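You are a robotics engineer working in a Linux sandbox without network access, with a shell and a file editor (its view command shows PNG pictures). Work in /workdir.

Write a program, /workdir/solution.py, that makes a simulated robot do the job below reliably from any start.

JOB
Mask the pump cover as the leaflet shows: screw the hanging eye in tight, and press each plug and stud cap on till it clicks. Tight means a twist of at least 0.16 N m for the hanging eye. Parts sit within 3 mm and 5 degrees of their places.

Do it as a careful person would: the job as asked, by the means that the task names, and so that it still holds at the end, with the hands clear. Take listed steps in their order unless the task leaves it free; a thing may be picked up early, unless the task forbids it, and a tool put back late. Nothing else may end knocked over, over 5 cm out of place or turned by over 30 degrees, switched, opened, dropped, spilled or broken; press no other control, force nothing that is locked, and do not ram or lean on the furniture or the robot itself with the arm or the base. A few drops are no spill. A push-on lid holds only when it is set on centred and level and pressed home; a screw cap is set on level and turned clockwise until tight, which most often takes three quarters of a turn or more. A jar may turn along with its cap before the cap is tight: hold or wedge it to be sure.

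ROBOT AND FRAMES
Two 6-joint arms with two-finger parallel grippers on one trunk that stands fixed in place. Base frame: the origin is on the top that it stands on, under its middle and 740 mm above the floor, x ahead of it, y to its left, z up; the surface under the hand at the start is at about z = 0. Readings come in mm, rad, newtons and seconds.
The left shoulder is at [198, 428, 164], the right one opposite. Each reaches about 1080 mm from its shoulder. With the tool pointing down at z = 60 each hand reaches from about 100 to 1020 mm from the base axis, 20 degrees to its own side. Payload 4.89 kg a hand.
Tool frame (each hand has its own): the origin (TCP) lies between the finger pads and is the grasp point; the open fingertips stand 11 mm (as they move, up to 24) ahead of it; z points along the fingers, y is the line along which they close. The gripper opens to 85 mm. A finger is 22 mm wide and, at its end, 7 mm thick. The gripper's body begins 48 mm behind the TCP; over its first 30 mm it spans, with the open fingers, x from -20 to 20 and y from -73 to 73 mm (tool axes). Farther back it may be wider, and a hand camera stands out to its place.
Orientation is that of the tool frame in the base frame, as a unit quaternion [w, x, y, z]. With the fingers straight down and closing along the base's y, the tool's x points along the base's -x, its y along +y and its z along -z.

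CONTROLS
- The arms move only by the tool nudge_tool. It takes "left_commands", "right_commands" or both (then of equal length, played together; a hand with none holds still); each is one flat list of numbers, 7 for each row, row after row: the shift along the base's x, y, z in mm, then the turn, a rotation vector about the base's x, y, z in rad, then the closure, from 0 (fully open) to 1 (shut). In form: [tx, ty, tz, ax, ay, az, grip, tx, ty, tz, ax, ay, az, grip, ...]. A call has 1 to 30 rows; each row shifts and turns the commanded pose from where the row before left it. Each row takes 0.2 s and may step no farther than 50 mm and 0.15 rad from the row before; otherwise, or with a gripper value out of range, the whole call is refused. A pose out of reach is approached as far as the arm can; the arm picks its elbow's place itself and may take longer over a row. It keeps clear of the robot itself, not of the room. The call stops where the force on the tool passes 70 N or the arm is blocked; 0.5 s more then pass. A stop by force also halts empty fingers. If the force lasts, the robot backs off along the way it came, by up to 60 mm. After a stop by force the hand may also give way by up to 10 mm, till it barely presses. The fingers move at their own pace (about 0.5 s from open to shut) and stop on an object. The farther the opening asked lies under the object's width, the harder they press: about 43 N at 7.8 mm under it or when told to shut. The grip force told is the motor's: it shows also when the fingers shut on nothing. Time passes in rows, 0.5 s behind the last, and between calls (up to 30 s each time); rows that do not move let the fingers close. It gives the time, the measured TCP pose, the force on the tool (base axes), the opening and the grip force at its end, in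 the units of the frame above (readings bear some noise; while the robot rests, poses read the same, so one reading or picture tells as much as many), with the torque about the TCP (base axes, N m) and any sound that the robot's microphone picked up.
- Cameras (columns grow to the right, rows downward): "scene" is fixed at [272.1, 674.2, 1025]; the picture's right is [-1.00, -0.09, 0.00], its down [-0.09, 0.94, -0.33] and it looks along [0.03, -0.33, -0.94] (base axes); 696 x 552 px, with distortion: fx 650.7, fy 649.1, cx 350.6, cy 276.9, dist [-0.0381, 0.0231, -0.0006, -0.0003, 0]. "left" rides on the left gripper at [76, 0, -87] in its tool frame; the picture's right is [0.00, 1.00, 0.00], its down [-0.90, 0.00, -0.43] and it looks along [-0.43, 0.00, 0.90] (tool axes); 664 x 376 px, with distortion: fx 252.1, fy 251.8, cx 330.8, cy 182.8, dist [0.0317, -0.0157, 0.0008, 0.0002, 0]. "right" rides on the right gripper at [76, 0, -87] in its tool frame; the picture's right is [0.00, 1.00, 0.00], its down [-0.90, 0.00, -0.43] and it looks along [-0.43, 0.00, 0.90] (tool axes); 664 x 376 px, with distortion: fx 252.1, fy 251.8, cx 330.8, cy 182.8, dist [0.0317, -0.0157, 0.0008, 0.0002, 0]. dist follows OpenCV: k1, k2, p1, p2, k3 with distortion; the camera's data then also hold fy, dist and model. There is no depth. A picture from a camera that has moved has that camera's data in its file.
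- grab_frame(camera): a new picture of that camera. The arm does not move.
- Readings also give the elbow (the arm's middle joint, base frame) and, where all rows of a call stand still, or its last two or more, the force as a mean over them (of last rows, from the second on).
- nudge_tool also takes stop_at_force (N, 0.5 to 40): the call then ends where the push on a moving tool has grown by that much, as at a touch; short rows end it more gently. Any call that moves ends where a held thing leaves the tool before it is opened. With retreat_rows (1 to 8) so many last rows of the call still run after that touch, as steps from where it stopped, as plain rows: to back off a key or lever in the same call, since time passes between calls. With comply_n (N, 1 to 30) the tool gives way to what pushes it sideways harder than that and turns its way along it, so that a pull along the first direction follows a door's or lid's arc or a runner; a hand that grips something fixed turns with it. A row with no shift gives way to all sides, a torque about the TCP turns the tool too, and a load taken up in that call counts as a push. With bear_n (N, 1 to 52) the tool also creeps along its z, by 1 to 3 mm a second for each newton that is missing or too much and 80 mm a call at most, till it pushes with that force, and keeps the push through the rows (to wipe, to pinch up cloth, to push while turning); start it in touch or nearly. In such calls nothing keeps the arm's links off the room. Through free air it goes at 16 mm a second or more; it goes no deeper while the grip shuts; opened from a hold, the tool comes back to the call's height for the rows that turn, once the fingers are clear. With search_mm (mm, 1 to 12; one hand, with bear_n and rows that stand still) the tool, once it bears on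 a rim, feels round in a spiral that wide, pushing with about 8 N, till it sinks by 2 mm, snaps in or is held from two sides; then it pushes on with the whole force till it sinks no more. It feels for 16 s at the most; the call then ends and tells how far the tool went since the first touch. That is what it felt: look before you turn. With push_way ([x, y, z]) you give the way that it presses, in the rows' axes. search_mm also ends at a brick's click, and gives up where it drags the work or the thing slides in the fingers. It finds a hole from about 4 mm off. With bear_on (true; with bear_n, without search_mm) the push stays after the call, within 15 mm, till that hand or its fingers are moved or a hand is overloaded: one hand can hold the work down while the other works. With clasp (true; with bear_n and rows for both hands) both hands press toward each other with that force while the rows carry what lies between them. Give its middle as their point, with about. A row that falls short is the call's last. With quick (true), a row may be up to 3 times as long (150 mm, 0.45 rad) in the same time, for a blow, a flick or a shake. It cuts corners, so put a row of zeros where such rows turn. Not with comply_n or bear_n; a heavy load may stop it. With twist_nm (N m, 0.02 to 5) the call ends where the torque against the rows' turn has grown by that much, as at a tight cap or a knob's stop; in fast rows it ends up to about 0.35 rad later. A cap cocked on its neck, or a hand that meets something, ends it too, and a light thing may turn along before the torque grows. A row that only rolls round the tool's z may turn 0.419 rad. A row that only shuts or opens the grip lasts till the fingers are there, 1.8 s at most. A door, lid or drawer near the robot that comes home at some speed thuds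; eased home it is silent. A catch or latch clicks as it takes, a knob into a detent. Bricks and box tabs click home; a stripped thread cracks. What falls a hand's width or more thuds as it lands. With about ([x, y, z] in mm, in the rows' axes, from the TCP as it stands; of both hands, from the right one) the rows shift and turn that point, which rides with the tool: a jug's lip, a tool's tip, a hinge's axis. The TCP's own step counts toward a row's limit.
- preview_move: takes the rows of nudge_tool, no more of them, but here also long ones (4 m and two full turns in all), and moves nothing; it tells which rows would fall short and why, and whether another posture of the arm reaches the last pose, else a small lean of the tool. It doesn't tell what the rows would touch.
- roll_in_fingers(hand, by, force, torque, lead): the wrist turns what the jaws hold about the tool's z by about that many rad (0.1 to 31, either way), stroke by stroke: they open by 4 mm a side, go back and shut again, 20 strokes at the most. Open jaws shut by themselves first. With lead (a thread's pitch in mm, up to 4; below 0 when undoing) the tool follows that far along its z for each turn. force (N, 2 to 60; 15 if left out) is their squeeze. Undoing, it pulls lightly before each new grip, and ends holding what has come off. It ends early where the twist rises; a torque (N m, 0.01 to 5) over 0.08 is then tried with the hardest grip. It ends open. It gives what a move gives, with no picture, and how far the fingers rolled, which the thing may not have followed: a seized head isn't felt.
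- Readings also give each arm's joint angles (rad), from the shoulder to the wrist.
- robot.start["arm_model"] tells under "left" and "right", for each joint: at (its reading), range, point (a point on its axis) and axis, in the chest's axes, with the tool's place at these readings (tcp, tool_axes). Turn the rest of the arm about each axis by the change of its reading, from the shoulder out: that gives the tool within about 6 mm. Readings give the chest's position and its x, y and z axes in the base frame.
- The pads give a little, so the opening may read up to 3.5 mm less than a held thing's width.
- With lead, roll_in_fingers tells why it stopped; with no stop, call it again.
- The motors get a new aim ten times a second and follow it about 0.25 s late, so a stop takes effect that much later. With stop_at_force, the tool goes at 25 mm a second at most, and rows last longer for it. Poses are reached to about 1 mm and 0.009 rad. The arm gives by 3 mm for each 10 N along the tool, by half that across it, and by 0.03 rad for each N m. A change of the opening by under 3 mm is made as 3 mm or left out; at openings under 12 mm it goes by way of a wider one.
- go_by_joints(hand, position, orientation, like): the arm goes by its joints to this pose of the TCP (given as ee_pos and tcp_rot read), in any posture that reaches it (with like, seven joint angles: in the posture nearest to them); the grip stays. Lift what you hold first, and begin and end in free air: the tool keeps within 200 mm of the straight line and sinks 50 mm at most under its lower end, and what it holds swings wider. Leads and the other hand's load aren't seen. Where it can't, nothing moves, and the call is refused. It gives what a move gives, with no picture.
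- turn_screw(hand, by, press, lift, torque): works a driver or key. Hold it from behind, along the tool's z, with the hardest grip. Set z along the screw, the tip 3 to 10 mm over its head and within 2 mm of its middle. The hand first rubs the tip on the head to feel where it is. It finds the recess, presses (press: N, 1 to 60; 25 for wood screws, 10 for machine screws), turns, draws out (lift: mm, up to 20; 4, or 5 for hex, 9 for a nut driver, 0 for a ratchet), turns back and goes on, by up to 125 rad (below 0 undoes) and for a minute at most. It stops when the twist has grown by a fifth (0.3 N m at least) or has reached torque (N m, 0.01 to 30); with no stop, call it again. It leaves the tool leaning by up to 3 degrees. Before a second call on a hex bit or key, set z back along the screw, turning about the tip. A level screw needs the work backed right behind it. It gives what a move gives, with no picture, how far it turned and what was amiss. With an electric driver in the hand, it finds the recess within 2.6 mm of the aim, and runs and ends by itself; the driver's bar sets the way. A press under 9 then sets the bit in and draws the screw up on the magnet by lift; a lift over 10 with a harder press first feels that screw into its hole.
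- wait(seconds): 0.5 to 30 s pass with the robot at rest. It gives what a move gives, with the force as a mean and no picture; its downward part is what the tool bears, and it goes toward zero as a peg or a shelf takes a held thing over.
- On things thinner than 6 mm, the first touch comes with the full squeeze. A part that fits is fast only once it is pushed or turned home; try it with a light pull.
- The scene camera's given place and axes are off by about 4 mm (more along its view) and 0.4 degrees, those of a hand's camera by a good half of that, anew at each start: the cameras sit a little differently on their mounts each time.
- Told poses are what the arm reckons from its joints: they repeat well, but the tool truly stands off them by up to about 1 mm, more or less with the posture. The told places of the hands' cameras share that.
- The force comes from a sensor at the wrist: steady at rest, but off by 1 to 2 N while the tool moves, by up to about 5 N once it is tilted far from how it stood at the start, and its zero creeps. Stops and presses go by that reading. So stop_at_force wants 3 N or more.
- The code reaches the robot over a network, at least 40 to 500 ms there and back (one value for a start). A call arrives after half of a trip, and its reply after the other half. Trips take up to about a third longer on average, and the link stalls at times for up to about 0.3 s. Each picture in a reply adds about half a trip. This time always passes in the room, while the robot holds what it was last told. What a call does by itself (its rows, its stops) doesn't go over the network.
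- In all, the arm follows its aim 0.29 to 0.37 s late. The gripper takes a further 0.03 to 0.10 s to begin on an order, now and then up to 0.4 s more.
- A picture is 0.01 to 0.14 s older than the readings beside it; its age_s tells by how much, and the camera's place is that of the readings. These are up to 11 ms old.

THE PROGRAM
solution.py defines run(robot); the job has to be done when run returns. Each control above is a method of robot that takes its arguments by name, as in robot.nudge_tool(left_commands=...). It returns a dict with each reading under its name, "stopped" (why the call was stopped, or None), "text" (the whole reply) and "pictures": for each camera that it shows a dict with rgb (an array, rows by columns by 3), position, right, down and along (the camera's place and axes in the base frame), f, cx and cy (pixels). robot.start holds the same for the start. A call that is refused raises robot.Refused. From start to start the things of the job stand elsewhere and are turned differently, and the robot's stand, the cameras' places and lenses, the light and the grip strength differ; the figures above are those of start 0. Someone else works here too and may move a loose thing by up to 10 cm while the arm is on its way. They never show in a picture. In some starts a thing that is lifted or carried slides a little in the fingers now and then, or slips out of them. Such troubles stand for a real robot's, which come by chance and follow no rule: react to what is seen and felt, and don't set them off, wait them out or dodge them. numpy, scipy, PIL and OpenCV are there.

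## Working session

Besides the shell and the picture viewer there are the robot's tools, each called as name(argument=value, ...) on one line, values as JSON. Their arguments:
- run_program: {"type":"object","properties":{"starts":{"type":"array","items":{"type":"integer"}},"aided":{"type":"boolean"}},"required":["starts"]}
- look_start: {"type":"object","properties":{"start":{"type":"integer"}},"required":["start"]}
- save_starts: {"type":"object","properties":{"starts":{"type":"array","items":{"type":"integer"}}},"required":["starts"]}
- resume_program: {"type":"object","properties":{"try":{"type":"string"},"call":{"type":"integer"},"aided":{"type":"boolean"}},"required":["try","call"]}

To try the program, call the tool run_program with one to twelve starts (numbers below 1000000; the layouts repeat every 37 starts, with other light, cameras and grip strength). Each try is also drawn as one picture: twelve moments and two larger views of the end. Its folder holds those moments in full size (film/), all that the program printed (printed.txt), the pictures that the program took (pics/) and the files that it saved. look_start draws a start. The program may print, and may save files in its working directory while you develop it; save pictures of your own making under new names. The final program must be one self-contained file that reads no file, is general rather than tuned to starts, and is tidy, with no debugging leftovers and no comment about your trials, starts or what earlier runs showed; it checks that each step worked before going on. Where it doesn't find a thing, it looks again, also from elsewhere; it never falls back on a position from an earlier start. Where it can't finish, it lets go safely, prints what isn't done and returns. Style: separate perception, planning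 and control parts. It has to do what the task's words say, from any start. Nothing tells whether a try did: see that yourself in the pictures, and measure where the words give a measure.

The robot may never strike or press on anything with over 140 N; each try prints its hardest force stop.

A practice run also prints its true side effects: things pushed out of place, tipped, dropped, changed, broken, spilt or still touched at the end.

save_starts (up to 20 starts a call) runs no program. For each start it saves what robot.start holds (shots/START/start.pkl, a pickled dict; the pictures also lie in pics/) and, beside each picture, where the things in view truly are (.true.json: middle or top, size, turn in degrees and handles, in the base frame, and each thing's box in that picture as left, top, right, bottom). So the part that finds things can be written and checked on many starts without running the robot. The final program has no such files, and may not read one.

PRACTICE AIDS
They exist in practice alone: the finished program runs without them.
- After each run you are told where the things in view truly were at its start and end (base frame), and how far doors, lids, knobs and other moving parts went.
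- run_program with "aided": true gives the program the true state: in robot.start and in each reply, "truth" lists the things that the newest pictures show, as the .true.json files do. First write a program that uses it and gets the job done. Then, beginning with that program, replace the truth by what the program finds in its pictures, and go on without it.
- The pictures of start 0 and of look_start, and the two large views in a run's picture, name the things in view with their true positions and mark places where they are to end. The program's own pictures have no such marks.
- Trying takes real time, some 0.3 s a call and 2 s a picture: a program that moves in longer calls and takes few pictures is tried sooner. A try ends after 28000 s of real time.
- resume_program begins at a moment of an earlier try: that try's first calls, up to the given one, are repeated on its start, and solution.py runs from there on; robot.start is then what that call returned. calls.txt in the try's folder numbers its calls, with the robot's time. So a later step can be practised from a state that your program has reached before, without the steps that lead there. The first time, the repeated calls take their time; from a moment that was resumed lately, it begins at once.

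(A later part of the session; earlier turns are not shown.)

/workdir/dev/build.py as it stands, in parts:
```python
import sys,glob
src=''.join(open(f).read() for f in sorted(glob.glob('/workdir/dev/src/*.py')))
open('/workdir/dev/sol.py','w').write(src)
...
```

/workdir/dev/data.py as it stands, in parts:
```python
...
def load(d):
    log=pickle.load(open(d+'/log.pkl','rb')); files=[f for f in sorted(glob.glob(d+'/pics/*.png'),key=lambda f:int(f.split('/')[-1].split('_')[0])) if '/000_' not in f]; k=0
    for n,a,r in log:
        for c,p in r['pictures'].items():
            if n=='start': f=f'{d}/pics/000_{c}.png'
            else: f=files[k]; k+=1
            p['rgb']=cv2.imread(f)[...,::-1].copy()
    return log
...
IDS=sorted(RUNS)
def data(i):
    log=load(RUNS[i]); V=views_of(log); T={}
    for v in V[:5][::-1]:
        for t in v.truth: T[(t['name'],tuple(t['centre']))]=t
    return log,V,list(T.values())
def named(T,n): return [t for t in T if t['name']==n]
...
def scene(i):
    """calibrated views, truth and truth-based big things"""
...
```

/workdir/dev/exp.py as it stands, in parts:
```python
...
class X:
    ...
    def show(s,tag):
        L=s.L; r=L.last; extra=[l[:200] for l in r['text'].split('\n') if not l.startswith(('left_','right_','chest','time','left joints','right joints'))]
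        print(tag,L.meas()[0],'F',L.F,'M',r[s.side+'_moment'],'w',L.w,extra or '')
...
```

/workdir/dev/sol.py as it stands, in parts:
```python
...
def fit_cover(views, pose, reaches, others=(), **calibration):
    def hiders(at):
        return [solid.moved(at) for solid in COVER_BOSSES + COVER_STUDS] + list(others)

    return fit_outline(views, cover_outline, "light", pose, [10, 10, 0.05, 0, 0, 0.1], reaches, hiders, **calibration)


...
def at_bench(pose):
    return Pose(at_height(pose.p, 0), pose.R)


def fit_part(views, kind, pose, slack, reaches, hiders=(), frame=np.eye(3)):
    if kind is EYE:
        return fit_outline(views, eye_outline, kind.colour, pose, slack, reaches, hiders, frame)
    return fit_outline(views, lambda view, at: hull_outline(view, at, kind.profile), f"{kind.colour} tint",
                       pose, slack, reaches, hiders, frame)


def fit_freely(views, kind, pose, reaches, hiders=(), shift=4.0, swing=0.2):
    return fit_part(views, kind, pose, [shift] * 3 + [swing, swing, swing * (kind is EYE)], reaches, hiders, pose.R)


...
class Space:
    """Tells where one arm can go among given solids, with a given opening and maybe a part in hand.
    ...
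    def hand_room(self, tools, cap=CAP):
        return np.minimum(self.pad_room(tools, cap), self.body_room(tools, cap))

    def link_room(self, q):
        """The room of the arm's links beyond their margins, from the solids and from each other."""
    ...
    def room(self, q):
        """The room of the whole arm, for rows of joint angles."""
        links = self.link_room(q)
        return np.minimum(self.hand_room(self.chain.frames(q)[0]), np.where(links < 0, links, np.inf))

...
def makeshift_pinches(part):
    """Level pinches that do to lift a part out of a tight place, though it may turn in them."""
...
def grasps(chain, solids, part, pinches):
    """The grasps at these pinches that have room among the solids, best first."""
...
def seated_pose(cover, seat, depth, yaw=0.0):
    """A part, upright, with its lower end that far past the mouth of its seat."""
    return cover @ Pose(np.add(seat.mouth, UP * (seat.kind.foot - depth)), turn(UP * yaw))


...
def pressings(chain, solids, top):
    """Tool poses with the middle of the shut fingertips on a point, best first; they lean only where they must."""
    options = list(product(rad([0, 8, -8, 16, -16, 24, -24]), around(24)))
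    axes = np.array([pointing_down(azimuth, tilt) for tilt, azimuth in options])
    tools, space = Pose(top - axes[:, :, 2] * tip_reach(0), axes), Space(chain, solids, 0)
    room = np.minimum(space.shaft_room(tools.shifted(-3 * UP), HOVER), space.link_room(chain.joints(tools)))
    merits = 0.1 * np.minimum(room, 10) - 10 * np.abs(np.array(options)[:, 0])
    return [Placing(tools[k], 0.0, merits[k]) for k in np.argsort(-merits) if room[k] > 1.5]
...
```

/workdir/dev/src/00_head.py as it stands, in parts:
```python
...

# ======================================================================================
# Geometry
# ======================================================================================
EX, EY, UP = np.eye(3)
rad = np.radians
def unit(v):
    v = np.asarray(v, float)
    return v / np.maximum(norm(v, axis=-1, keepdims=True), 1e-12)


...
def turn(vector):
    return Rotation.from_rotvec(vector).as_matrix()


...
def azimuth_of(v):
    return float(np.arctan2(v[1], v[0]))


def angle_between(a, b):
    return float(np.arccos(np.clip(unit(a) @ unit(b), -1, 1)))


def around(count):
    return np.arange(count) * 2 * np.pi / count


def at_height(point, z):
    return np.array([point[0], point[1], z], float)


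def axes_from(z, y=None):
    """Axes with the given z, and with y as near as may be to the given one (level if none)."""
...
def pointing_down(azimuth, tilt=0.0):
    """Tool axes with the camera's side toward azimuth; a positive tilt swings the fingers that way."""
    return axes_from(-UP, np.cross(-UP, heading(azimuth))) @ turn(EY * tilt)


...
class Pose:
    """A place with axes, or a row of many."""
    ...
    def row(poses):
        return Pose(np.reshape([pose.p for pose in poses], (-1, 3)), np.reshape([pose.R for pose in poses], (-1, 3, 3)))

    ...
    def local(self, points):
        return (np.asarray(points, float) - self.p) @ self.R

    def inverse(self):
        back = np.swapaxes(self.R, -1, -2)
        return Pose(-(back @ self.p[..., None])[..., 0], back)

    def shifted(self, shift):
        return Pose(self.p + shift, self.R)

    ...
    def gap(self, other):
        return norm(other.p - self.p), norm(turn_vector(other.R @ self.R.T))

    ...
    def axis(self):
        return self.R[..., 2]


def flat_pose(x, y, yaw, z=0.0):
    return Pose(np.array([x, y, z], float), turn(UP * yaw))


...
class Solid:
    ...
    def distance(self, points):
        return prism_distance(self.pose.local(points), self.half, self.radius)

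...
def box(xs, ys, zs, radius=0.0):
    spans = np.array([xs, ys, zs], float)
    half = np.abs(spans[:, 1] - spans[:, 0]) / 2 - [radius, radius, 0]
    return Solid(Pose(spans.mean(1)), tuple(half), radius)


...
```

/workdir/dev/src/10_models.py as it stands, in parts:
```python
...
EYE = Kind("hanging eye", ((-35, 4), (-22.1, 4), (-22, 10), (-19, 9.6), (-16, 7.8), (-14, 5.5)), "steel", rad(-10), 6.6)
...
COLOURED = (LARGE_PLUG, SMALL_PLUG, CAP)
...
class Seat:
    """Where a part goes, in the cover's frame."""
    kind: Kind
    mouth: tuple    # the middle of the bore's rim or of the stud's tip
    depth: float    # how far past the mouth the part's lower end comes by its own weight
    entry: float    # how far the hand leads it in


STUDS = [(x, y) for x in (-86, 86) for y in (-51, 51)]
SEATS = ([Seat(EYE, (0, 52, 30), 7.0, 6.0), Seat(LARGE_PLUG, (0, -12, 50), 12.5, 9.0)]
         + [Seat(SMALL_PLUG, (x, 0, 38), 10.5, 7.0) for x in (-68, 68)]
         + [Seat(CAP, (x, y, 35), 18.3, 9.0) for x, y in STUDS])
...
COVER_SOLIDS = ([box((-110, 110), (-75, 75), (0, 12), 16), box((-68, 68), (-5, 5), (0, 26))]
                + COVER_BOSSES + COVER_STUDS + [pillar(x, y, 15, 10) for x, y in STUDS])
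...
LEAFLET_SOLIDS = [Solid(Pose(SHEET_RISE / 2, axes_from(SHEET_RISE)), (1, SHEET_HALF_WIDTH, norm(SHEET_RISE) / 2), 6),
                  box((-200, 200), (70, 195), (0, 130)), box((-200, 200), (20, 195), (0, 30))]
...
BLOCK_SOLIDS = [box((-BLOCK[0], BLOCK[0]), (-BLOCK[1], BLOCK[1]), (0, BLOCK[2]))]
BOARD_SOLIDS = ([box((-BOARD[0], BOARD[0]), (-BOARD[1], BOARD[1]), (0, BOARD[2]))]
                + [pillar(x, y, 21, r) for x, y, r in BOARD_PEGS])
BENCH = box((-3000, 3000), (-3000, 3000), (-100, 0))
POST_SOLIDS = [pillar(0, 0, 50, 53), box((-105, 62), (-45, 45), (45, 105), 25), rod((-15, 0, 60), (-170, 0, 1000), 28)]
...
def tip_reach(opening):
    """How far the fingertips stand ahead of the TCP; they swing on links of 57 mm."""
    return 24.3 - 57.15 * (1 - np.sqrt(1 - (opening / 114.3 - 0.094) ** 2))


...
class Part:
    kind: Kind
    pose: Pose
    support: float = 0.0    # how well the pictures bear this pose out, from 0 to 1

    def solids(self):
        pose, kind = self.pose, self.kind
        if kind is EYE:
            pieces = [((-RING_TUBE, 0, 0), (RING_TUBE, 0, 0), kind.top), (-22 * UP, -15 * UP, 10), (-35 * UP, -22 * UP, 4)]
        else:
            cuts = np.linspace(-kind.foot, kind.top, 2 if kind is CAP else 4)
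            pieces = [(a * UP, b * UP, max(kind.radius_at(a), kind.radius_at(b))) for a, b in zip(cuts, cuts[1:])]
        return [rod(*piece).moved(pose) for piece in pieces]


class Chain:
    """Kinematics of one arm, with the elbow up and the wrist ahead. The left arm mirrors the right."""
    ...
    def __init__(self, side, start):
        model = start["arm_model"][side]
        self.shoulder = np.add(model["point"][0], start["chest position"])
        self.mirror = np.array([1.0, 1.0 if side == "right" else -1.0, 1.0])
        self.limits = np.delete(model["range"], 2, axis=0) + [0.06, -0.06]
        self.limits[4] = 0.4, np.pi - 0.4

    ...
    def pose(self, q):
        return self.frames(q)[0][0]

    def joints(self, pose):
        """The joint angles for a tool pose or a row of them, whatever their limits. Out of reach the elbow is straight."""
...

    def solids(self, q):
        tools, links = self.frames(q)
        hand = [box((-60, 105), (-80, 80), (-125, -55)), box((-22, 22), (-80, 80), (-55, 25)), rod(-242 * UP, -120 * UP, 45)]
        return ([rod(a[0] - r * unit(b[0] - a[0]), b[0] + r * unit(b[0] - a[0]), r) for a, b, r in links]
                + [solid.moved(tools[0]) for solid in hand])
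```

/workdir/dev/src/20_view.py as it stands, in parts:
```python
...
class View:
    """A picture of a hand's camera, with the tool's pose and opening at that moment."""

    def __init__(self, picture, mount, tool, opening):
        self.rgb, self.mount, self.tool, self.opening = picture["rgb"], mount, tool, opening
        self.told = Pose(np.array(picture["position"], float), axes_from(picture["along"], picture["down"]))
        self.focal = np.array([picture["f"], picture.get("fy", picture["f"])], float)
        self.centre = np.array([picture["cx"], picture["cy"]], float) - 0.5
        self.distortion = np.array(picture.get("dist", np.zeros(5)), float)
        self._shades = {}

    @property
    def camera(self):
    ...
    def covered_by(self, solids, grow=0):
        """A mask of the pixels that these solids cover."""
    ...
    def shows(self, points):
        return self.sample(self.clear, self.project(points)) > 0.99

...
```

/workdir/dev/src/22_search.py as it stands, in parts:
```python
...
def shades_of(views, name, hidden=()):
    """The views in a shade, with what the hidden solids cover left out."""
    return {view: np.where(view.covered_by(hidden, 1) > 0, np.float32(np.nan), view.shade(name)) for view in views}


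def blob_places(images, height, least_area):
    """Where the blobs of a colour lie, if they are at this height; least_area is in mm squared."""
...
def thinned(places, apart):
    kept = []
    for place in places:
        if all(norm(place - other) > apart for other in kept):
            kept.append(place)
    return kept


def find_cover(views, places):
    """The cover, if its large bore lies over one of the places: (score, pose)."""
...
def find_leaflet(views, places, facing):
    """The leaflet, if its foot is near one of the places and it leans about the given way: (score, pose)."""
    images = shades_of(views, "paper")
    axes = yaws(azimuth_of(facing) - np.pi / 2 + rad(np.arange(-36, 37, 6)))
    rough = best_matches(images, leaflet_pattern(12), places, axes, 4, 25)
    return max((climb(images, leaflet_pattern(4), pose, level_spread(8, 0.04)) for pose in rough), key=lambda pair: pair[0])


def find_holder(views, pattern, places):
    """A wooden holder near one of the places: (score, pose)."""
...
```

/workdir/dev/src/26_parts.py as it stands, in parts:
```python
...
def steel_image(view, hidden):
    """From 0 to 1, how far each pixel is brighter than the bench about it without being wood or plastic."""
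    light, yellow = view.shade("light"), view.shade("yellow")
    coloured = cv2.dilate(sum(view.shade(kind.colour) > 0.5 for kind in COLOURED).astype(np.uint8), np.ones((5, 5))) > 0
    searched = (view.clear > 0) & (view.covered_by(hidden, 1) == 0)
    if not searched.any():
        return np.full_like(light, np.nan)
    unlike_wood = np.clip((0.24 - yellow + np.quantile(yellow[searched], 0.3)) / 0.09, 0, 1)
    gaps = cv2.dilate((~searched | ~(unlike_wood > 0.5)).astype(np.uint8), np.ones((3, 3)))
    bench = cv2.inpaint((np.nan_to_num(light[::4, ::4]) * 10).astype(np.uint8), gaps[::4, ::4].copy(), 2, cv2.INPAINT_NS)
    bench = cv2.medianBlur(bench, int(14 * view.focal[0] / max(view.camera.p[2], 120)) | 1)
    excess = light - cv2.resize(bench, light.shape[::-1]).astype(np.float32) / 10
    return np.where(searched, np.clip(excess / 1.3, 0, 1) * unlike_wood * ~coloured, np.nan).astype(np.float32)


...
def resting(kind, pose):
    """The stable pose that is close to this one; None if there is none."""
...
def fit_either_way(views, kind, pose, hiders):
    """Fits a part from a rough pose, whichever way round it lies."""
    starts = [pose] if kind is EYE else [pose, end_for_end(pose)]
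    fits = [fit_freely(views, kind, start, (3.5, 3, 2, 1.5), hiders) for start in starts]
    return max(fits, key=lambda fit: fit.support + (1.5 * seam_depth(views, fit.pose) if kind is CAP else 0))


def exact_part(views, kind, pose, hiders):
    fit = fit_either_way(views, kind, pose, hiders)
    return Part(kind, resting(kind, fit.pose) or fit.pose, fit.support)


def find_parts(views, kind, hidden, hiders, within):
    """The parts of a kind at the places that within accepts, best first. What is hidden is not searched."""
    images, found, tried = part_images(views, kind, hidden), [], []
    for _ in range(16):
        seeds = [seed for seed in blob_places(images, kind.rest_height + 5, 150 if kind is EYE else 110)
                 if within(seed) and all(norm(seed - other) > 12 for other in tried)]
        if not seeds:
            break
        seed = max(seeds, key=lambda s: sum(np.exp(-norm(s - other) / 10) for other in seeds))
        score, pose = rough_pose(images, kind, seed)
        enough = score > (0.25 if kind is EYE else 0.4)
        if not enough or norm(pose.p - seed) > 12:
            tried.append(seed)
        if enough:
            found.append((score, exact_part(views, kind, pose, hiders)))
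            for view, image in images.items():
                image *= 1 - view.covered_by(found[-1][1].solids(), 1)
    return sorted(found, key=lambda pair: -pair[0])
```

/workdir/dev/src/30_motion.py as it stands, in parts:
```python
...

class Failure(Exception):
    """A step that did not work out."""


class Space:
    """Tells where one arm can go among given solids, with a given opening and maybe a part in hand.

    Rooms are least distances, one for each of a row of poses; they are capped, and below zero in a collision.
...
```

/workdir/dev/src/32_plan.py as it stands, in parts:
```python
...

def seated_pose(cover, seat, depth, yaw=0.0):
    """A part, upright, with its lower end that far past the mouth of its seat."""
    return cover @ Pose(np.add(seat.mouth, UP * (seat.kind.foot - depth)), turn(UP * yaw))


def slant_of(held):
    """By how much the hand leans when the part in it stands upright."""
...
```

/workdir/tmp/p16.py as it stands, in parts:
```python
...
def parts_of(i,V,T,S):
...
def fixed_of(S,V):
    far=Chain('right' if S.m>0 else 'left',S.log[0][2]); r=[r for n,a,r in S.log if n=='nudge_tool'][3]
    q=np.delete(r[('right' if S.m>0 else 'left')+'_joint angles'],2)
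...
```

```bash
cd /workdir; export OMP_NUM_THREADS=1; cat > tmp/p20.py <<'E'
import sys; sys.path.insert(0,'/workdir/dev'); sys.path.insert(0,'/workdir/tmp')
from p16 import *
for n,i in enumerate([14,11,9,24,30,3]):
    V,T,S=scene(i); P=parts_of(i,V,T,S); fx=fixed_of(S,V)
    if n==0: print(S.chain.limits)
    print(i,'cover uv',S.cover.p@S.U//1,S.cover.p@S.W//1,'seat dist',[int(norm((S.cover(s.mouth)-S.chain.shoulder)[:2])) for s in SEATS], 'leaflet', S.leaflet.p@S.U//1,S.leaflet.p@S.W//1)
    sp=Space(S.chain,fx,50); c=S.cover(np.array([0,52,52+tip_reach(8)])); tl=Pose.row([Pose(c,pointing_down(a)) for a in around(24)]); q=S.chain.joints(tl)
    print('  link',sp.link_room(q).round()); print('  hand',sp.hand_room(tl).round(), q[0])
    far=Chain('right' if S.m>0 else 'left',S.log[0][2])
    for pan in (-45,0,-90,-135,135):
      park=np.array([rad(pan),-.1,.7,.6,np.pi/2,0]); so=fx[:2]+POST_SOLIDS+S.chain.solids(park)+S.cs+S.ls+S.hs
      sp=Space(far,so,50); o=f'  far pan{pan} '+''.join('#' if x>1 else '.' for x in sp.room(far.joints(tl)))
      for seat in SEATS:
        pl=pressings(far,so,seated_pose(S.cover,seat,seat.depth)(UP*seat.kind.top)); o+=f' {np.degrees(np.arccos(-pl[0].tool.axis[2].clip(-1,1))):.0f}' if pl else ' -'
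      print(o)
E
python3 tmp/p20.py
```

```text
[[-2.91  2.91]
 [-1.6   1.89]
 [ 0.09  2.8 ]
 [-1.09  4.7 ]
 [ 0.4   2.74]
 [-2.99  2.99]]
14 cover uv 379.0 -67.0 seat dist [140, 204, 209, 198, 263, 173, 252, 157] leaflet 526.0 207.0
  link [-100. -100. -100. -100. -100. -100. -100. -100. -100. -100. -100. -100. -100. -100. -100. -100. -100. -100. -100. -100. -100. -100. -100. -100.]
  hand [13. 20. 27. 27. 20. 13.  7.  6.  6.  6.  6.  7. 13. 20. 27. 27. 20. 13.  7.  6.  6.  6.  6.  7.] [-0.71 -1.53  2.74  1.21  1.57  2.43]
  far pan-45 ........................ - - 16 - 0 16 16 -
  far pan0 ........................ 8 0 0 8 0 0 0 -
  far pan-90 ........................ 24 8 - 0 16 - 0 0
  far pan-135 #######....#...........# 0 0 0 0 0 8 0 0
  far pan135 #######....#......#....# 0 0 0 0 0 0 0 0
11 cover uv 436.0 -51.0 seat dist [213, 230, 291, 164, 325, 299, 181, 129] leaflet 407.0 230.0
  link [-100.    6.    7.    8.    2.   -4.   -6.   -6.   -3.  -10.  -25.  -35.  -40.  -40.  -33.  -18.    1.   -4.   -6.   -6.   -3.    4.    8.    7.]
  hand [ 8. 14. 21. 28. 25. 19. 11.  7.  6.  6.  6.  6.  8. 14. 21. 28. 25. 19. 11.  7.  6.  6.  6.  6.] [-0.11 -0.77  2.74  1.97  1.57  3.04]
  far pan-45 ........................ - 8 0 24 0 0 16 -
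  far pan0 ####.################### 0 0 0 0 0 0 0 8
  far pan-90 ........................ 8 - 0 - 0 0 - -
  far pan-135 ####.################### 0 0 0 0 0 0 8 0
  far pan135 ####.################### 0 0 0 0 0 0 0 0
9 cover uv 393.0 -55.0 seat dist [259, 195, 213, 222, 171, 267, 185, 276] leaflet 289.0 148.0
  link [-100.   25.   25.   25.   25.   25.   25.   25.   25.   25.   25.   18.   14.   16.   25.   25.   25.   25.   25.   25.   25.   25.   25.   25.]
  hand [18. 11.  6.  6.  6.  6.  6.  8. 14. 21. 28. 25. 18. 11.  6.  6.  6.  6.  6.  8. 14. 21. 28. 25.] [-0.03 -0.5   2.66  2.16  1.57  3.11]
  far pan-45 ........................ 8 - 8 - 24 0 - 8
  far pan0 ####.################### 0 0 0 0 0 0 16 0
  far pan-90 ...#.#.....#...######### 0 16 - 0 - 16 0 0
  far pan-135 ####.################### 0 0 0 0 8 0 0 0
  far pan135 ####.################### 0 0 0 0 0 0 0 0
24 cover uv 428.0 -32.0 seat dist [269, 234, 183, 301, 140, 207, 303, 340] leaflet 361.0 225.0
  link [  25. -100.   25.   25.   25.   25.   25.   25.   25.   25.   25.   25.   25.   25.   25.   25.   25.   25.   25.   25.   25.   25.   25.   25.]
  hand [12. 20. 26. 27. 20. 13.  7.  6.  6.  6.  6.  7. 12. 20. 26. 27. 20. 13.  7.  6.  6.  6.  6.  7.] [-0.29 -0.45  2.64  2.19  1.57  2.86]
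  far pan-45 ####.#######....######## 0 24 16 0 - 16 0 0
  far pan0 ####.################### 0 0 0 0 8 0 0 0
  far pan-90 ........................ 8 8 - 0 - - 0 0
  far pan-135 ####.################### 0 0 0 0 0 0 0 0
  far pan135 ####.################### 0 0 0 0 0 0 0 0
30 cover uv 399.0 -1.0 seat dist [266, 261, 193, 329, 182, 182, 350, 350] leaflet 425.0 251.0
  link [  25. -100.   25.   25.   25.   25.   25.   25.   25.   25.   25.   25.   24.   23.   25.   25.   25.   25.   25.   25.   25.   25.   25.   25.]
  hand [ 6. 10. 17. 24. 29. 22. 16.  9.  6.  6.  6.  6.  6. 10. 17. 24. 29. 22. 16.  9.  6.  6.  6.  6.] [-0.17 -0.47  2.65  2.18  1.57  2.97]
  far pan-45 .........##.....#....### 0 16 - 0 - 24 0 0
  far pan0 ####.################### 0 0 0 0 0 0 0 0
  far pan-90 #.....#.....#.....#..... 0 0 16 0 8 - 0 0
  far pan-135 ####.################### 0 0 0 0 0 0 0 0
  far pan135 ####.################### 0 0 0 0 0 0 0 0
3 cover uv 376.0 15.0 seat dist [221, 284, 269, 292, 321, 221, 346, 255] leaflet 458.0 215.0
  link [-100.   13.   13.   13.   10.    5.    4.    4.    8.   -4.  -18.  -27.  -31.  -29.  -20.   -4.   10.    5.    4.    4.    8.   13.   13.   13.]
  hand [ 9.  6.  6.  6.  6.  6. 10. 18. 24. 29. 22. 15.  9.  6.  6.  6.  6.  6. 10. 18. 24. 29. 22. 15.] [-0.04 -0.71  2.72  2.01  1.57  3.1 ]
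  far pan-45 ........................ - 0 8 0 0 - 0 0
  far pan0 ####.################### 0 0 0 0 0 8 0 0
  far pan-90 ........................ 8 0 0 0 0 0 0 24
  far pan-135 ####.################### 0 0 0 0 0 0 0 0
  far pan135 ####.################### 0 0 0 0 0 0 0 0
```

```bash
cd /workdir; export OMP_NUM_THREADS=1
python3 - <<'E'
import pickle,glob,numpy as np
for d in sorted(glob.glob('/workdir/shots/*'),key=lambda s:int(s.split('/')[-1])):
    s=pickle.load(open(d+'/start.pkl','rb'))
    sc=s['pictures']['scene']; aim=np.array(sc['position'])+np.array(sc['along'])*(100-sc['position'][2])/sc['along'][2]
    near,far=('left','right')[::1 if aim[1]>0 else -1]
    print(d.split('/')[-1],near[0],np.round(s[near+'_joint angles'],1)[[0,1,3,6]],np.round(s[near+'_ee_pos']),'far',np.round(s[far+'_joint angles'],1)[[0,1,3,6]],np.round(s[far+'_ee_pos']))
E
cat > tmp/p21.py <<'E'
import sys; sys.path.insert(0,'/workdir/dev'); sys.path.insert(0,'/workdir/tmp')
from p16 import *
V,T,S=scene(2); P=parts_of(2,V,T,S); fx=fixed_of(S,V); p=P[0]
print(S.block.local(p.pose.p), S.block.R.T@p.pose.axis, S.block.local(named(T,'hanging eye')[0]['centre']))
for so in (fx,[BENCH]+S.hs,[BENCH]+S.cs,[BENCH]): print(len(grasps(S.chain,so,p,makeshift_pinches(p))))
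E
python3 tmp/p21.py
```

```text
0 l [-1.6 -0.2  2.  -1.6] [170. 811. 264.] far [0.7 0.4 1.4 0.7] [466.  88. 261.]
1 l [-1.3 -0.2  1.8 -1.3] [314. 787. 310.] far [0.7 0.1 1.5 0.7] [386.  49. 326.]
2 l [-0.7 -0.5  2.  -0.7] [358. 499. 311.] far [0.7 0.1 1.5 0.7] [386.  44. 305.]
3 l [-1.3 -0.2  2.  -1.3] [286. 763. 256.] far [0.7 0.1 1.5 0.7] [387.  23. 351.]
4 r [-1.3 -0.2  1.9 -1.3] [ 304. -778.  276.] far [0.6 0.3 1.4 0.6] [472. -47. 295.]
5 l [-0.8 -0.2  2.  -0.8] [440. 607. 254.] far [0.6 0.3 1.4 0.6] [472.  58. 253.]
6 r [-0.5 -0.3  2.1 -0.5] [ 447. -477.  245.] far [0.5 0.4 1.1 0.5] [560. -38. 322.]
7 l [-1.7 -0.3  2.  -1.7] [158. 800. 279.] far [0.7 0.1 1.6 0.7] [387.  35. 261.]
8 r [-1.3 -0.2  1.8 -1.3] [ 303. -777.  337.] far [0.6 0.3 1.5 0.6] [474. -23. 265.]
9 l [-1.3 -0.2  1.8 -1.3] [289. 766. 350.] far [0.6 0.2 1.4 0.6] [474.  25. 297.]
10 r [-0.7 -0.1  1.8 -0.7] [ 466. -610.  302.] far [0.8 0.2 1.5 0.8] [383. -66. 272.]
11 l [-0.7 -0.5  2.  -0.7] [359. 516. 318.] far [0.7 0.3 1.4 0.7] [470.  66. 244.]
12 l [-0.6 -0.3  2.  -0.6] [441. 509. 273.] far [0.6 0.2 1.5 0.6] [474.  18. 275.]
13 l [-0.5 -0.4  1.9 -0.5] [410. 459. 340.] far [0.6 0.3 1.5 0.6] [473.  47. 252.]
14 r [-0.6 -0.4  1.9 -0.6] [ 422. -492.  326.] far [0.6 0.2 1.5 0.6] [474.  -8. 288.]
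15 l [-1.3  0.2  1.6 -1.3] [348. 905. 264.] far [0.7 0.2 1.5 0.7] [384.  60. 310.]
16 l [-0.8 -0.5  2.2 -0.8] [356. 533. 243.] far [0.7 0.1 1.5 0.7] [387.  41. 304.]
17 r [-0.7 -0.   1.6 -0.7] [ 510. -624.  333.] far [0.6 0.3 1.5 0.6] [473. -39. 261.]
18 l [-0.4 -0.4  2.1 -0.4] [424. 443. 248.] far [0.7 0.1 1.5 0.7] [387.  37. 339.]
19 l [-1.3 -0.2  1.8 -1.3] [299. 772. 340.] far [0.7 0.2 1.5 0.7] [383.  64. 296.]
20 l [-1.6 -0.3  1.9 -1.6] [169. 810. 303.] far [0.7 0.1 1.5 0.7] [385.  48. 327.]
21 l [-0.6 -0.1  1.6 -0.6] [505. 586. 350.] far [0.6 0.3 1.4 0.6] [474.  35. 275.]
22 r [-0.6 -0.1  1.8 -0.6] [ 512. -575.  270.] far [0.6 0.3 1.4 0.6] [472. -49. 263.]
23 l [-0.7 -0.4  1.9 -0.7] [402. 524. 341.] far [0.7 0.1 1.5 0.7] [386.  42. 313.]
24 l [-0.5 -0.3  2.  -0.5] [452. 480. 290.] far [0.7 0.1 1.5 0.7] [388.  29. 340.]
25 l [-0.9 -0.2  1.9 -0.9] [419. 631. 300.] far [0.6 0.2 1.4 0.6] [475.  10. 317.]
26 r [-0.7 -0.4  1.9 -0.7] [ 403. -552.  337.] far [0.6 0.2 1.4 0.6] [475. -18. 298.]
27 r [-0.9 -0.2  1.9 -0.9] [ 434. -658.  281.] far [0.7 0.3 1.2 0.7] [466. -89. 312.]
28 l [-0.9 -0.1  2.  -0.9] [436. 648. 244.] far [0.6 0.3 1.4 0.6] [472.  54. 284.]
29 r [-0.7 -0.5  2.  -0.7] [ 366. -499.  309.] far [0.6 0.3 1.4 0.6] [473. -41. 302.]
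30 l [-0.6 -0.1  1.7 -0.6] [516. 583. 324.] far [0.7 0.1 1.5 0.7] [388.  33. 340.]
32 l [-0.9 -0.2  1.9 -0.9] [416. 636. 287.] far [0.6 0.3 1.5 0.6] [474.  32. 256.]
33 l [-0.6 -0.2  1.8 -0.6] [488. 543. 317.] far [0.7 0.2 1.5 0.7] [384.  61. 292.]
34 r [0.  0.3 1.5 0. ] [ 653. -282.  271.] far [0.7 0.4 1.3 0.7] [466. -89. 294.]
35 r [-1.7 -0.3  2.  -1.7] [ 146. -790.  271.] far [0.6 0.2 1.5 0.6] [475.  -2. 282.]
36 l [-0.5 -0.3  2.  -0.5] [429. 485. 304.] far [0.7 0.4 1.3 0.7] [466.  88. 292.]
[83.84  3.15  6.6 ] [-0.03  0.98 -0.17] [84.06 -4.81  8.  ]
0
0
0
0
```

```bash
cd /workdir; export OMP_NUM_THREADS=1; cat >> tmp/p21.py <<'E'
print(p.pose.R, [(x.point,x.across,x.width) for x in makeshift_pinches(p)][0])
E
python3 tmp/p21.py
```

```text
[83.84  3.15  6.6 ] [-0.03  0.98 -0.17] [84.06 -4.81  8.  ]
0
0
0
0
[[-0.15  0.53  0.83]
 [ 0.09  0.85 -0.53]
 [-0.98  0.   -0.17]] (array([311.61, 381.22,   4.17]), array([ 0.85, -0.53,  0.  ]), np.float64(54.096330134345806))
```

```bash
cd /workdir; export OMP_NUM_THREADS=1; cat >> tmp/p21.py <<'E'
x=makeshift_pinches(p)[0]
for w in (66,60):
  sp=Space(S.chain,fx,w); tl=Pose.row([Pose(at_height(x.point,22),axes_from(-UP,s*x.across)) for s in (1,-1)])
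  print(sp.hand_room(tl),sp.link_room(S.chain.joints(tl)),sp.link_room(S.chain.joints(tl.shifted(45*UP))),S.chain.joints(tl))
E
python3 tmp/p21.py | tail -4
```

```text
[4.82 4.82] [-1.97 -1.97] [25. 25.] [[-0.4  -0.31  2.77  2.46  1.57 -2.54]
 [-0.4  -0.31  2.77  2.46  1.57  0.61]]
[3.28 3.28] [-1.97 -1.97] [25. 25.] [[-0.4  -0.31  2.77  2.46  1.57 -2.54]
 [-0.4  -0.31  2.77  2.46  1.57  0.61]]
```

```bash
cd /workdir; export OMP_NUM_THREADS=1
python3 - <<'E'
def sub(f,a,b):
    p='/workdir/dev/src/'+f; s=open(p).read(); assert a in s,(f,a); open(p,'w').write(s.replace(a,b,1))
sub('10_models.py','''    entry: float    # how far the hand leads it in
''','''    entry: float    # how far the hand leads it in
    travel: float = 1.0     # from where it comes by its weight to home
''')
sub('10_models.py','Seat(EYE, (0, 52, 30), 7.0, 6.0)','Seat(EYE, (0, 52, 30), 7.0, 6.0, 5.0)')
sub('10_models.py','''    support: float = 0.0    # how well the pictures bear this pose out, from 0 to 1
''','''    support: float = 0.0    # how much of its outline the pictures bear out, from 0 to 1
    likeness: float = 0.0   # how well they show its colour and shape, from 0 to 1
''')
sub('10_models.py','''        self.shoulder = np.add''','''        self.side, self.shoulder = side, np.add''')
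sub('10_models.py','''    def solids(self, q):
        tools, links''','''    def solids(self, q):
        """The arm as solids, from its base out."""
        tools, links''')
sub('26_parts.py','''def exact_part(views, kind, pose, hiders):
    fit = fit_either_way(views, kind, pose, hiders)
    return Part(kind, resting(kind, fit.pose) or fit.pose, fit.support)


''','')
sub('26_parts.py','''            found.append((score, exact_part(views, kind, pose, hiders)))
            for view, image in images.items():
                image *= 1 - view.covered_by(found[-1][1].solids(), 1)
    return sorted(found, key=lambda pair: -pair[0])
''','''            fit = fit_either_way(views, kind, pose, hiders)
            found.append(Part(kind, resting(kind, fit.pose) or fit.pose, fit.support, score))
            for view, image in images.items():
                image *= 1 - view.covered_by(found[-1].solids(), 1)
    return sorted(found, key=lambda part: -part.likeness)


def still_there(view, part, hiders):
    """Whether a picture shows a part where it was found; true also if too little of it is in sight."""
    fit = fit_freely([view], part.kind, part.pose, (2.5, 1.5), hiders, 1.0, 0.04)
    return fit.seen < 30 or (fit.support > 0.45 * part.support and fit.pose.gap(part.pose)[0] < 3)


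def seen_in_hand(view, held):
    """The part in the fingers, with its pose in the tool frame as a picture shows it; it may have slid or swung."""
    expected, across = view.tool @ held.pose, view.tool.R[:, 1]
    pivot = view.tool(UP * (tip_reach(view.opening) - 6))
    slack = [1.5, 1.0, 1.5, 0.06, 0.1, 0.06]

    def fitted(swing, slide):
        swung = turn(across * swing)
        start = Pose(pivot + swung @ (expected.p - pivot) - UP * slide, swung @ expected.R)
        return fit_part([view], held.kind, start, slack, (3, 2, 1.5, 1), frame=view.tool.R)

    fit = fitted(0, 0)
    if fit.support < 0.85 * held.support:
        other = max((fitted(*change) for change in product((0, -0.25, 0.25), (0, 4, 8))), key=lambda each: each.support)
        fit = other if other.support > fit.support + 0.1 else fit
    return replace(held, pose=view.tool.inverse() @ fit.pose, support=fit.support)
''')
sub('20_view.py','''    """A picture of a hand's camera, with the tool's pose and opening at that moment."""

    def __init__(self, picture, mount, tool, opening):
        self.rgb, self.mount, self.tool, self.opening = picture["rgb"], mount, tool, opening''','''    """A picture of a hand's camera, with the tool's pose, its opening and the arm's lower links at that moment."""

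    def __init__(self, picture, mount, tool, opening, links=()):
        self.rgb, self.mount, self.tool, self.opening, self.links = picture["rgb"], mount, tool, opening, list(links)''')
sub('22_search.py','view.covered_by(hidden, 1) > 0','view.covered_by(view.links + list(hidden), 1) > 0')
sub('22_search.py','"""The views in a shade, with what the hidden solids cover left out."""','"""The views in a shade, with what the arm and the hidden solids cover left out."""')
sub('26_parts.py','view.covered_by(hidden, 1) == 0','view.covered_by(view.links + hidden, 1) == 0')
E
cat > dev/src/28_scene.py <<'E'
# ======================================================================================
# Perception: what is known of the bench
# ======================================================================================

def moved(solids, pose):
    return [solid.moved(pose) for solid in solids]


def solids_of(parts):
    return [solid for part in parts for solid in part.solids()]


def seated_pose(cover, seat, depth, yaw=0.0):
    """A part, upright, with its lower end that far past the mouth of its seat."""
    return cover @ Pose(np.add(seat.mouth, UP * (seat.kind.foot - depth)), turn(UP * yaw))


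class Scene:
    """The bench runs askew past the near arm, on the side that the fixed camera watches; a wall is behind it."""
    FRONT, WALL = -340.0, 480.0

    def __init__(self, start):
        camera = start["pictures"]["scene"]
        (_, y, z), (_, dy, dz) = camera["position"], camera["along"]
        side = 1 if y + dy * (100 - z) / dz > 0 else -1
        self.near_side, self.far_side = ("left", "right")[::side]
        self.along, self.back = unit([1, side, 0]), unit([1, -side, 0])
        self.cover = self.leaflet = None
        self.holders = []   # as solids
        self.loose = []     # the parts that are still to be fitted
        self.fitted = {}    # the parts that are home, by their seats
        self.whole = False  # whether the last survey still holds

    def place(self, along, back, z=0.0):
        return np.multiply.outer(along, self.along) + np.multiply.outer(back, self.back) + UP * z

    def places(self, alongs, backs):
        return self.place(*np.meshgrid(alongs, backs)).reshape(-1, 3)

    def strip(self, front, back, top):
        """A solid that runs the length of the bench."""
        return box((front, back), (-2000, 2000), (0, top)).moved(flat_pose(0, 0, azimuth_of(self.back)))

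    def on_bench(self, point):
        return -250 < point @ self.along < 950 and self.FRONT + 20 < point @ self.back < 380

    def free_seats(self, kind):
        return [seat for seat in SEATS if seat.kind is kind and seat not in self.fitted]

    def loose_of(self, kind):
        return [part for part in self.loose if part.kind is kind]

    def cover_solids(self):
        return moved(COVER_SOLIDS, self.cover) + solids_of(self.fitted.values()) if self.cover else []

    def solids(self, without=None):
        """All that an arm has to keep clear of; a generous guess stands in for what has not been found."""
        solids = [BENCH, self.strip(self.WALL, 900, 2000)] + POST_SOLIDS + self.holders + self.cover_solids()
        if self.leaflet:
            solids += moved(LEAFLET_SOLIDS, self.leaflet)
        else:
            solids += [self.strip(160, self.WALL, 150), self.strip(230, self.WALL, 280)]
        if not self.whole:
            solids.append(self.strip(self.FRONT, self.WALL, 70))
        return solids + solids_of(part for part in self.loose if part is not without)

    def hiders(self):
        return self.cover_solids() + self.holders

    def spot_cover(self, views):
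        score, pose = find_cover(views, self.places(np.arange(0, 800, 4), np.arange(-240, 240, 4)))
        if score < 0.3:
            raise Failure("the cover was not found")
        self.cover = pose

    def spot_leaflet(self, views):
        score, pose = find_leaflet(views, self.places(np.arange(100, 700, 16), np.arange(100, 340, 12)), self.back)
        self.leaflet = pose if score > 0.45 else None

    def spot_holders(self, views):
        woods = blob_places(shades_of(views, "wood", self._unsearched()), 16, 6000)
        seeds, self.holders = thinned(filter(self.on_bench, woods), 25), []
        for pattern, solids in ((block_pattern, BLOCK_SOLIDS), (board_pattern, BOARD_SOLIDS)):
            score, pose = find_holder(views, pattern, seeds)
            if score > 0.3:
                self.holders += moved(solids, pose)
                seeds = [seed for seed in seeds if norm(seed - pose.p) > 60]

    def refit_cover(self, views):
        """Follows the cover if it has been pushed a little."""
        fit = fit_cover(views, self.cover, (5, 3, 2, 1.5, 1), solids_of(self.fitted.values()))
        if fit.support < 0.3:
            self.whole = False
            raise Failure("the cover is not where it was")
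        if fit.pose.gap(self.cover)[0] + 100 * fit.pose.gap(self.cover)[1] > 0.8:
            self.move_cover(fit.pose)

    def move_cover(self, pose):
        change = at_bench(pose) @ self.cover.inverse()
        self.fitted = {seat: replace(part, pose=change @ part.pose) for seat, part in self.fitted.items()}
        self.cover = at_bench(pose)

    def _unsearched(self):
        grown = [replace(solid, radius=solid.radius + 15) for solid in POST_SOLIDS]
        return grown + (moved(LEAFLET_SOLIDS, self.leaflet) if self.leaflet else []) + solids_of(self.fitted.values())

    def review(self, views, middle=None, radius=np.inf):
        """Replaces what is believed of the loose parts about a place, or anywhere, by what the views show."""
        def within(point):
            return self.on_bench(point) and (middle is None or norm((point - middle)[:2]) < radius)

        def in_view(part):
            return within(part.pose.p) and sum(view.shows(part.pose.p) for view in views) >= 2

        for kind in (EYE, *COLOURED):
            wanted, believed = len(self.free_seats(kind)), self.loose_of(kind)
            hidden = self._unsearched() + (self.cover_solids() if kind is EYE else [])
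            found = find_parts(views, kind, hidden, self.hiders(), within) if wanted else []
            kept = [part for part in believed if middle is not None and not in_view(part)
                    and all(norm(part.pose.p - other.pose.p) > 12 for other in found)]
            parts = found[:wanted] + kept if middle is not None and kind is not EYE else sorted(found + kept, key=lambda part: -part.likeness)
            self.loose = [part for part in self.loose if part.kind is not kind] + parts[:3 * wanted if kind is EYE else wanted]

    def seat_under(self, part):
        """The free seat that a part stands in, if any."""
        for seat in self.free_seats(part.kind):
            offset = part.pose.p - seated_pose(self.cover, seat, seat.depth).p
            if norm(offset[:2]) < 3.5 and offset[2] < seat.depth - 2 and angle_between(part.pose.axis, UP) < rad(14):
                return seat
        return None

    def standing_part(self, views, seat, pose):
        """The part that the views show about a pose in its seat; None if they do not show it standing there."""
        others = [solid for solid in self.hiders() if solid.distance(pose.p) > 0]
        fit = fit_freely(views, seat.kind, pose, (4, 3, 2, 1.5), others, 2.0, 0.06)
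        part = Part(seat.kind, fit.pose, fit.support, 1.0)
        return part if fit.support > (0.2 if seat.kind is EYE else 0.45) else None

    def spots(self, near):
        """Clear places on the bench for laying a part down, those on the way from a place to the cover first."""
        places = self.places(np.arange(50, 800, 25), np.arange(-200, 200, 25))
        room = np.min([solid.distance(places + UP * 10) for solid in self.solids()[1:]], 0)
        way = norm(places - near, axis=1) + norm(places - self.cover.p, axis=1) - 3 * np.minimum(room, 110)
        return thinned([places[k] for k in np.argsort(way) if room[k] > 55], 70)
E
python3 - <<'E'
def sub(f,a,b):
    p='/workdir/dev/src/'+f; s=open(p).read(); assert a in s,(f,a); open(p,'w').write(s.replace(a,b,1))
sub('32_plan.py','''def seated_pose(cover, seat, depth, yaw=0.0):
    """A part, upright, with its lower end that far past the mouth of its seat."""
    return cover @ Pose(np.add(seat.mouth, UP * (seat.kind.foot - depth)), turn(UP * yaw))


''','')
sub('30_motion.py','''class Failure(Exception):
    """A step that did not work out."""


''','')
sub('00_head.py','''# ======================================================================================
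# Geometry''','''
class Failure(Exception):
    """A step that did not work out."""


# ======================================================================================
# Geometry''')
E
cat > tmp/p1.py <<'E'
import sys,time; sys.path.insert(0,'/workdir/dev')
from data import *
for i in map(int,sys.argv[1:]) if sys.argv[1:] else IDS:
    log,V,T=data(i); S=Scene(log[0][2]); V=V[:5]
    s,P=find_cover(V,S.places(np.arange(0,800,4),np.arange(-240,240,4))); o=f'{i} c{s:.2f}'
    s,P=find_leaflet(V,S.places(np.arange(100,700,16),np.arange(100,340,12)),S.back); t=named(T,'leaflet')[0]
    o+=f' l{s:.2f} {P.local(t["centre"])[:2].round()}'; S.leaflet=P
    seeds=thinned(filter(S.on_bench,blob_places(shades_of(V,'wood',S._unsearched()),16,6000)),25)
    for n,pat,per in (('plug block',block_pattern,360),('peg board',board_pattern,90)):
        s,P=find_holder(V,pat,seeds); o+=f' h{s:.2f}/{norm(P.p[:2]-named(T,n)[0]["centre"][:2]):.1f}'; seeds=[p for p in seeds if norm(p-P.p)>60]
    print(o,end='; ',flush=True)
E
python3 dev/build.py; tmp/par.sh tmp/p1.py
```

```text
0 c0.96 l0.86 [ 1. 95.] h0.85/4.0 h0.90/4.9; 1 c0.93 l0.66 [ 6. 95.] h0.96/2.8 h0.96/4.8; 2 c0.85 l0.71 [ 5. 90.] h0.96/7.1 h0.82/10.6; 3 c0.93 l0.87 [ 2. 96.] h0.94/4.4 h0.88/6.0; 4 c0.93 l0.82 [ 0. 98.] h0.86/5.3 h0.91/4.5; 5 c0.95 l0.68 [ 0. 95.] h0.98/2.5 h0.93/4.1; 6 c0.95 l0.87 [-1. 95.] h0.98/1.2 h0.84/2.3; 7 c0.91 l0.79 [ 3. 94.] h0.98/2.7 h0.96/3.5; 8 c0.95 l0.74 [ 1. 92.] h0.99/1.1 h0.97/1.5; 9 c0.89 l0.82 [ 9. 97.] h0.98/7.4 h0.74/8.6; 10 c0.94 l0.74 [-4. 99.] h0.96/2.6 h0.95/3.0; 11 c0.93 l0.83 [ 0. 92.] h0.99/3.6 h0.91/5.1; 12 c0.92 l0.52 [ 3. 92.] h0.94/2.6 h0.96/2.7; 13 c0.90 l0.83 [ 1. 91.] h0.99/2.6 h0.98/3.3; 14 c0.91 l0.80 [ 3. 96.] h0.97/2.2 h0.97/1.7; 15 c0.95 l0.89 [ 3. 93.] h0.97/2.7 h0.97/3.4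; 16 c0.95 l0.89 [ 0. 94.] h0.99/3.9 h0.97/2.4; 17 c0.80 l0.43 [ 1. 89.] h0.90/4.4 h0.94/2.9; 18 c0.91 l0.85 [-2. 92.] h0.98/3.8 h0.94/2.9; 19 c0.81 l0.86 [-2. 99.] h0.80/3.1 h0.79/3.7; 20 c0.75 l0.88 [ 0. 92.] h0.82/6.0 h0.64/7.7; 21 c0.92 l0.47 [ 2. 91.] h0.96/4.1 h0.96/2.6; 22 c0.71 l0.50 [-0. 90.] h0.63/3.0 h0.91/0.5; 23 c0.83 l0.87 [-1. 93.] h0.76/6.7 h0.77/5.1; 24 c0.94 l0.85 [ 4. 92.] h0.97/4.4 h0.93/6.0; 25 c0.76 l0.82 [ 2. 97.] h0.79/2.7 h0.77/5.0; 26 c0.65 l0.67 [-3. 92.] h0.83/4.0 h0.82/1.3; 27 c0.95 l0.81 [ 2. 95.] h0.97/1.6 h0.90/1.9; 28 c0.93 l0.85 [ 1. 95.] h0.97/0.6 h0.93/3.2; 29 c0.93 l0.83 [-2. 95.] h0.97/1.9 h0.98/1.3; 30 c0.92 l0.75 [-2. 95.] h0.97/3.4 h0.90/2.8; 32 c0.94 l0.81 [ 2. 96.] h0.99/3.0 h0.99/3.1; 33 c0.92 l0.48 [-1. 92.] h0.93/5.1 h0.82/4.7; 34 c0.95 l0.82 [-2. 96.] h0.99/2.5 h0.97/2.1; 35 c0.90 l0.88 [-4. 96.] h0.96/3.2 h0.88/2.0; 36 c0.95 l0.51 [ 3. 95.] h0.99/2.8 h0.97/2.6; 
```

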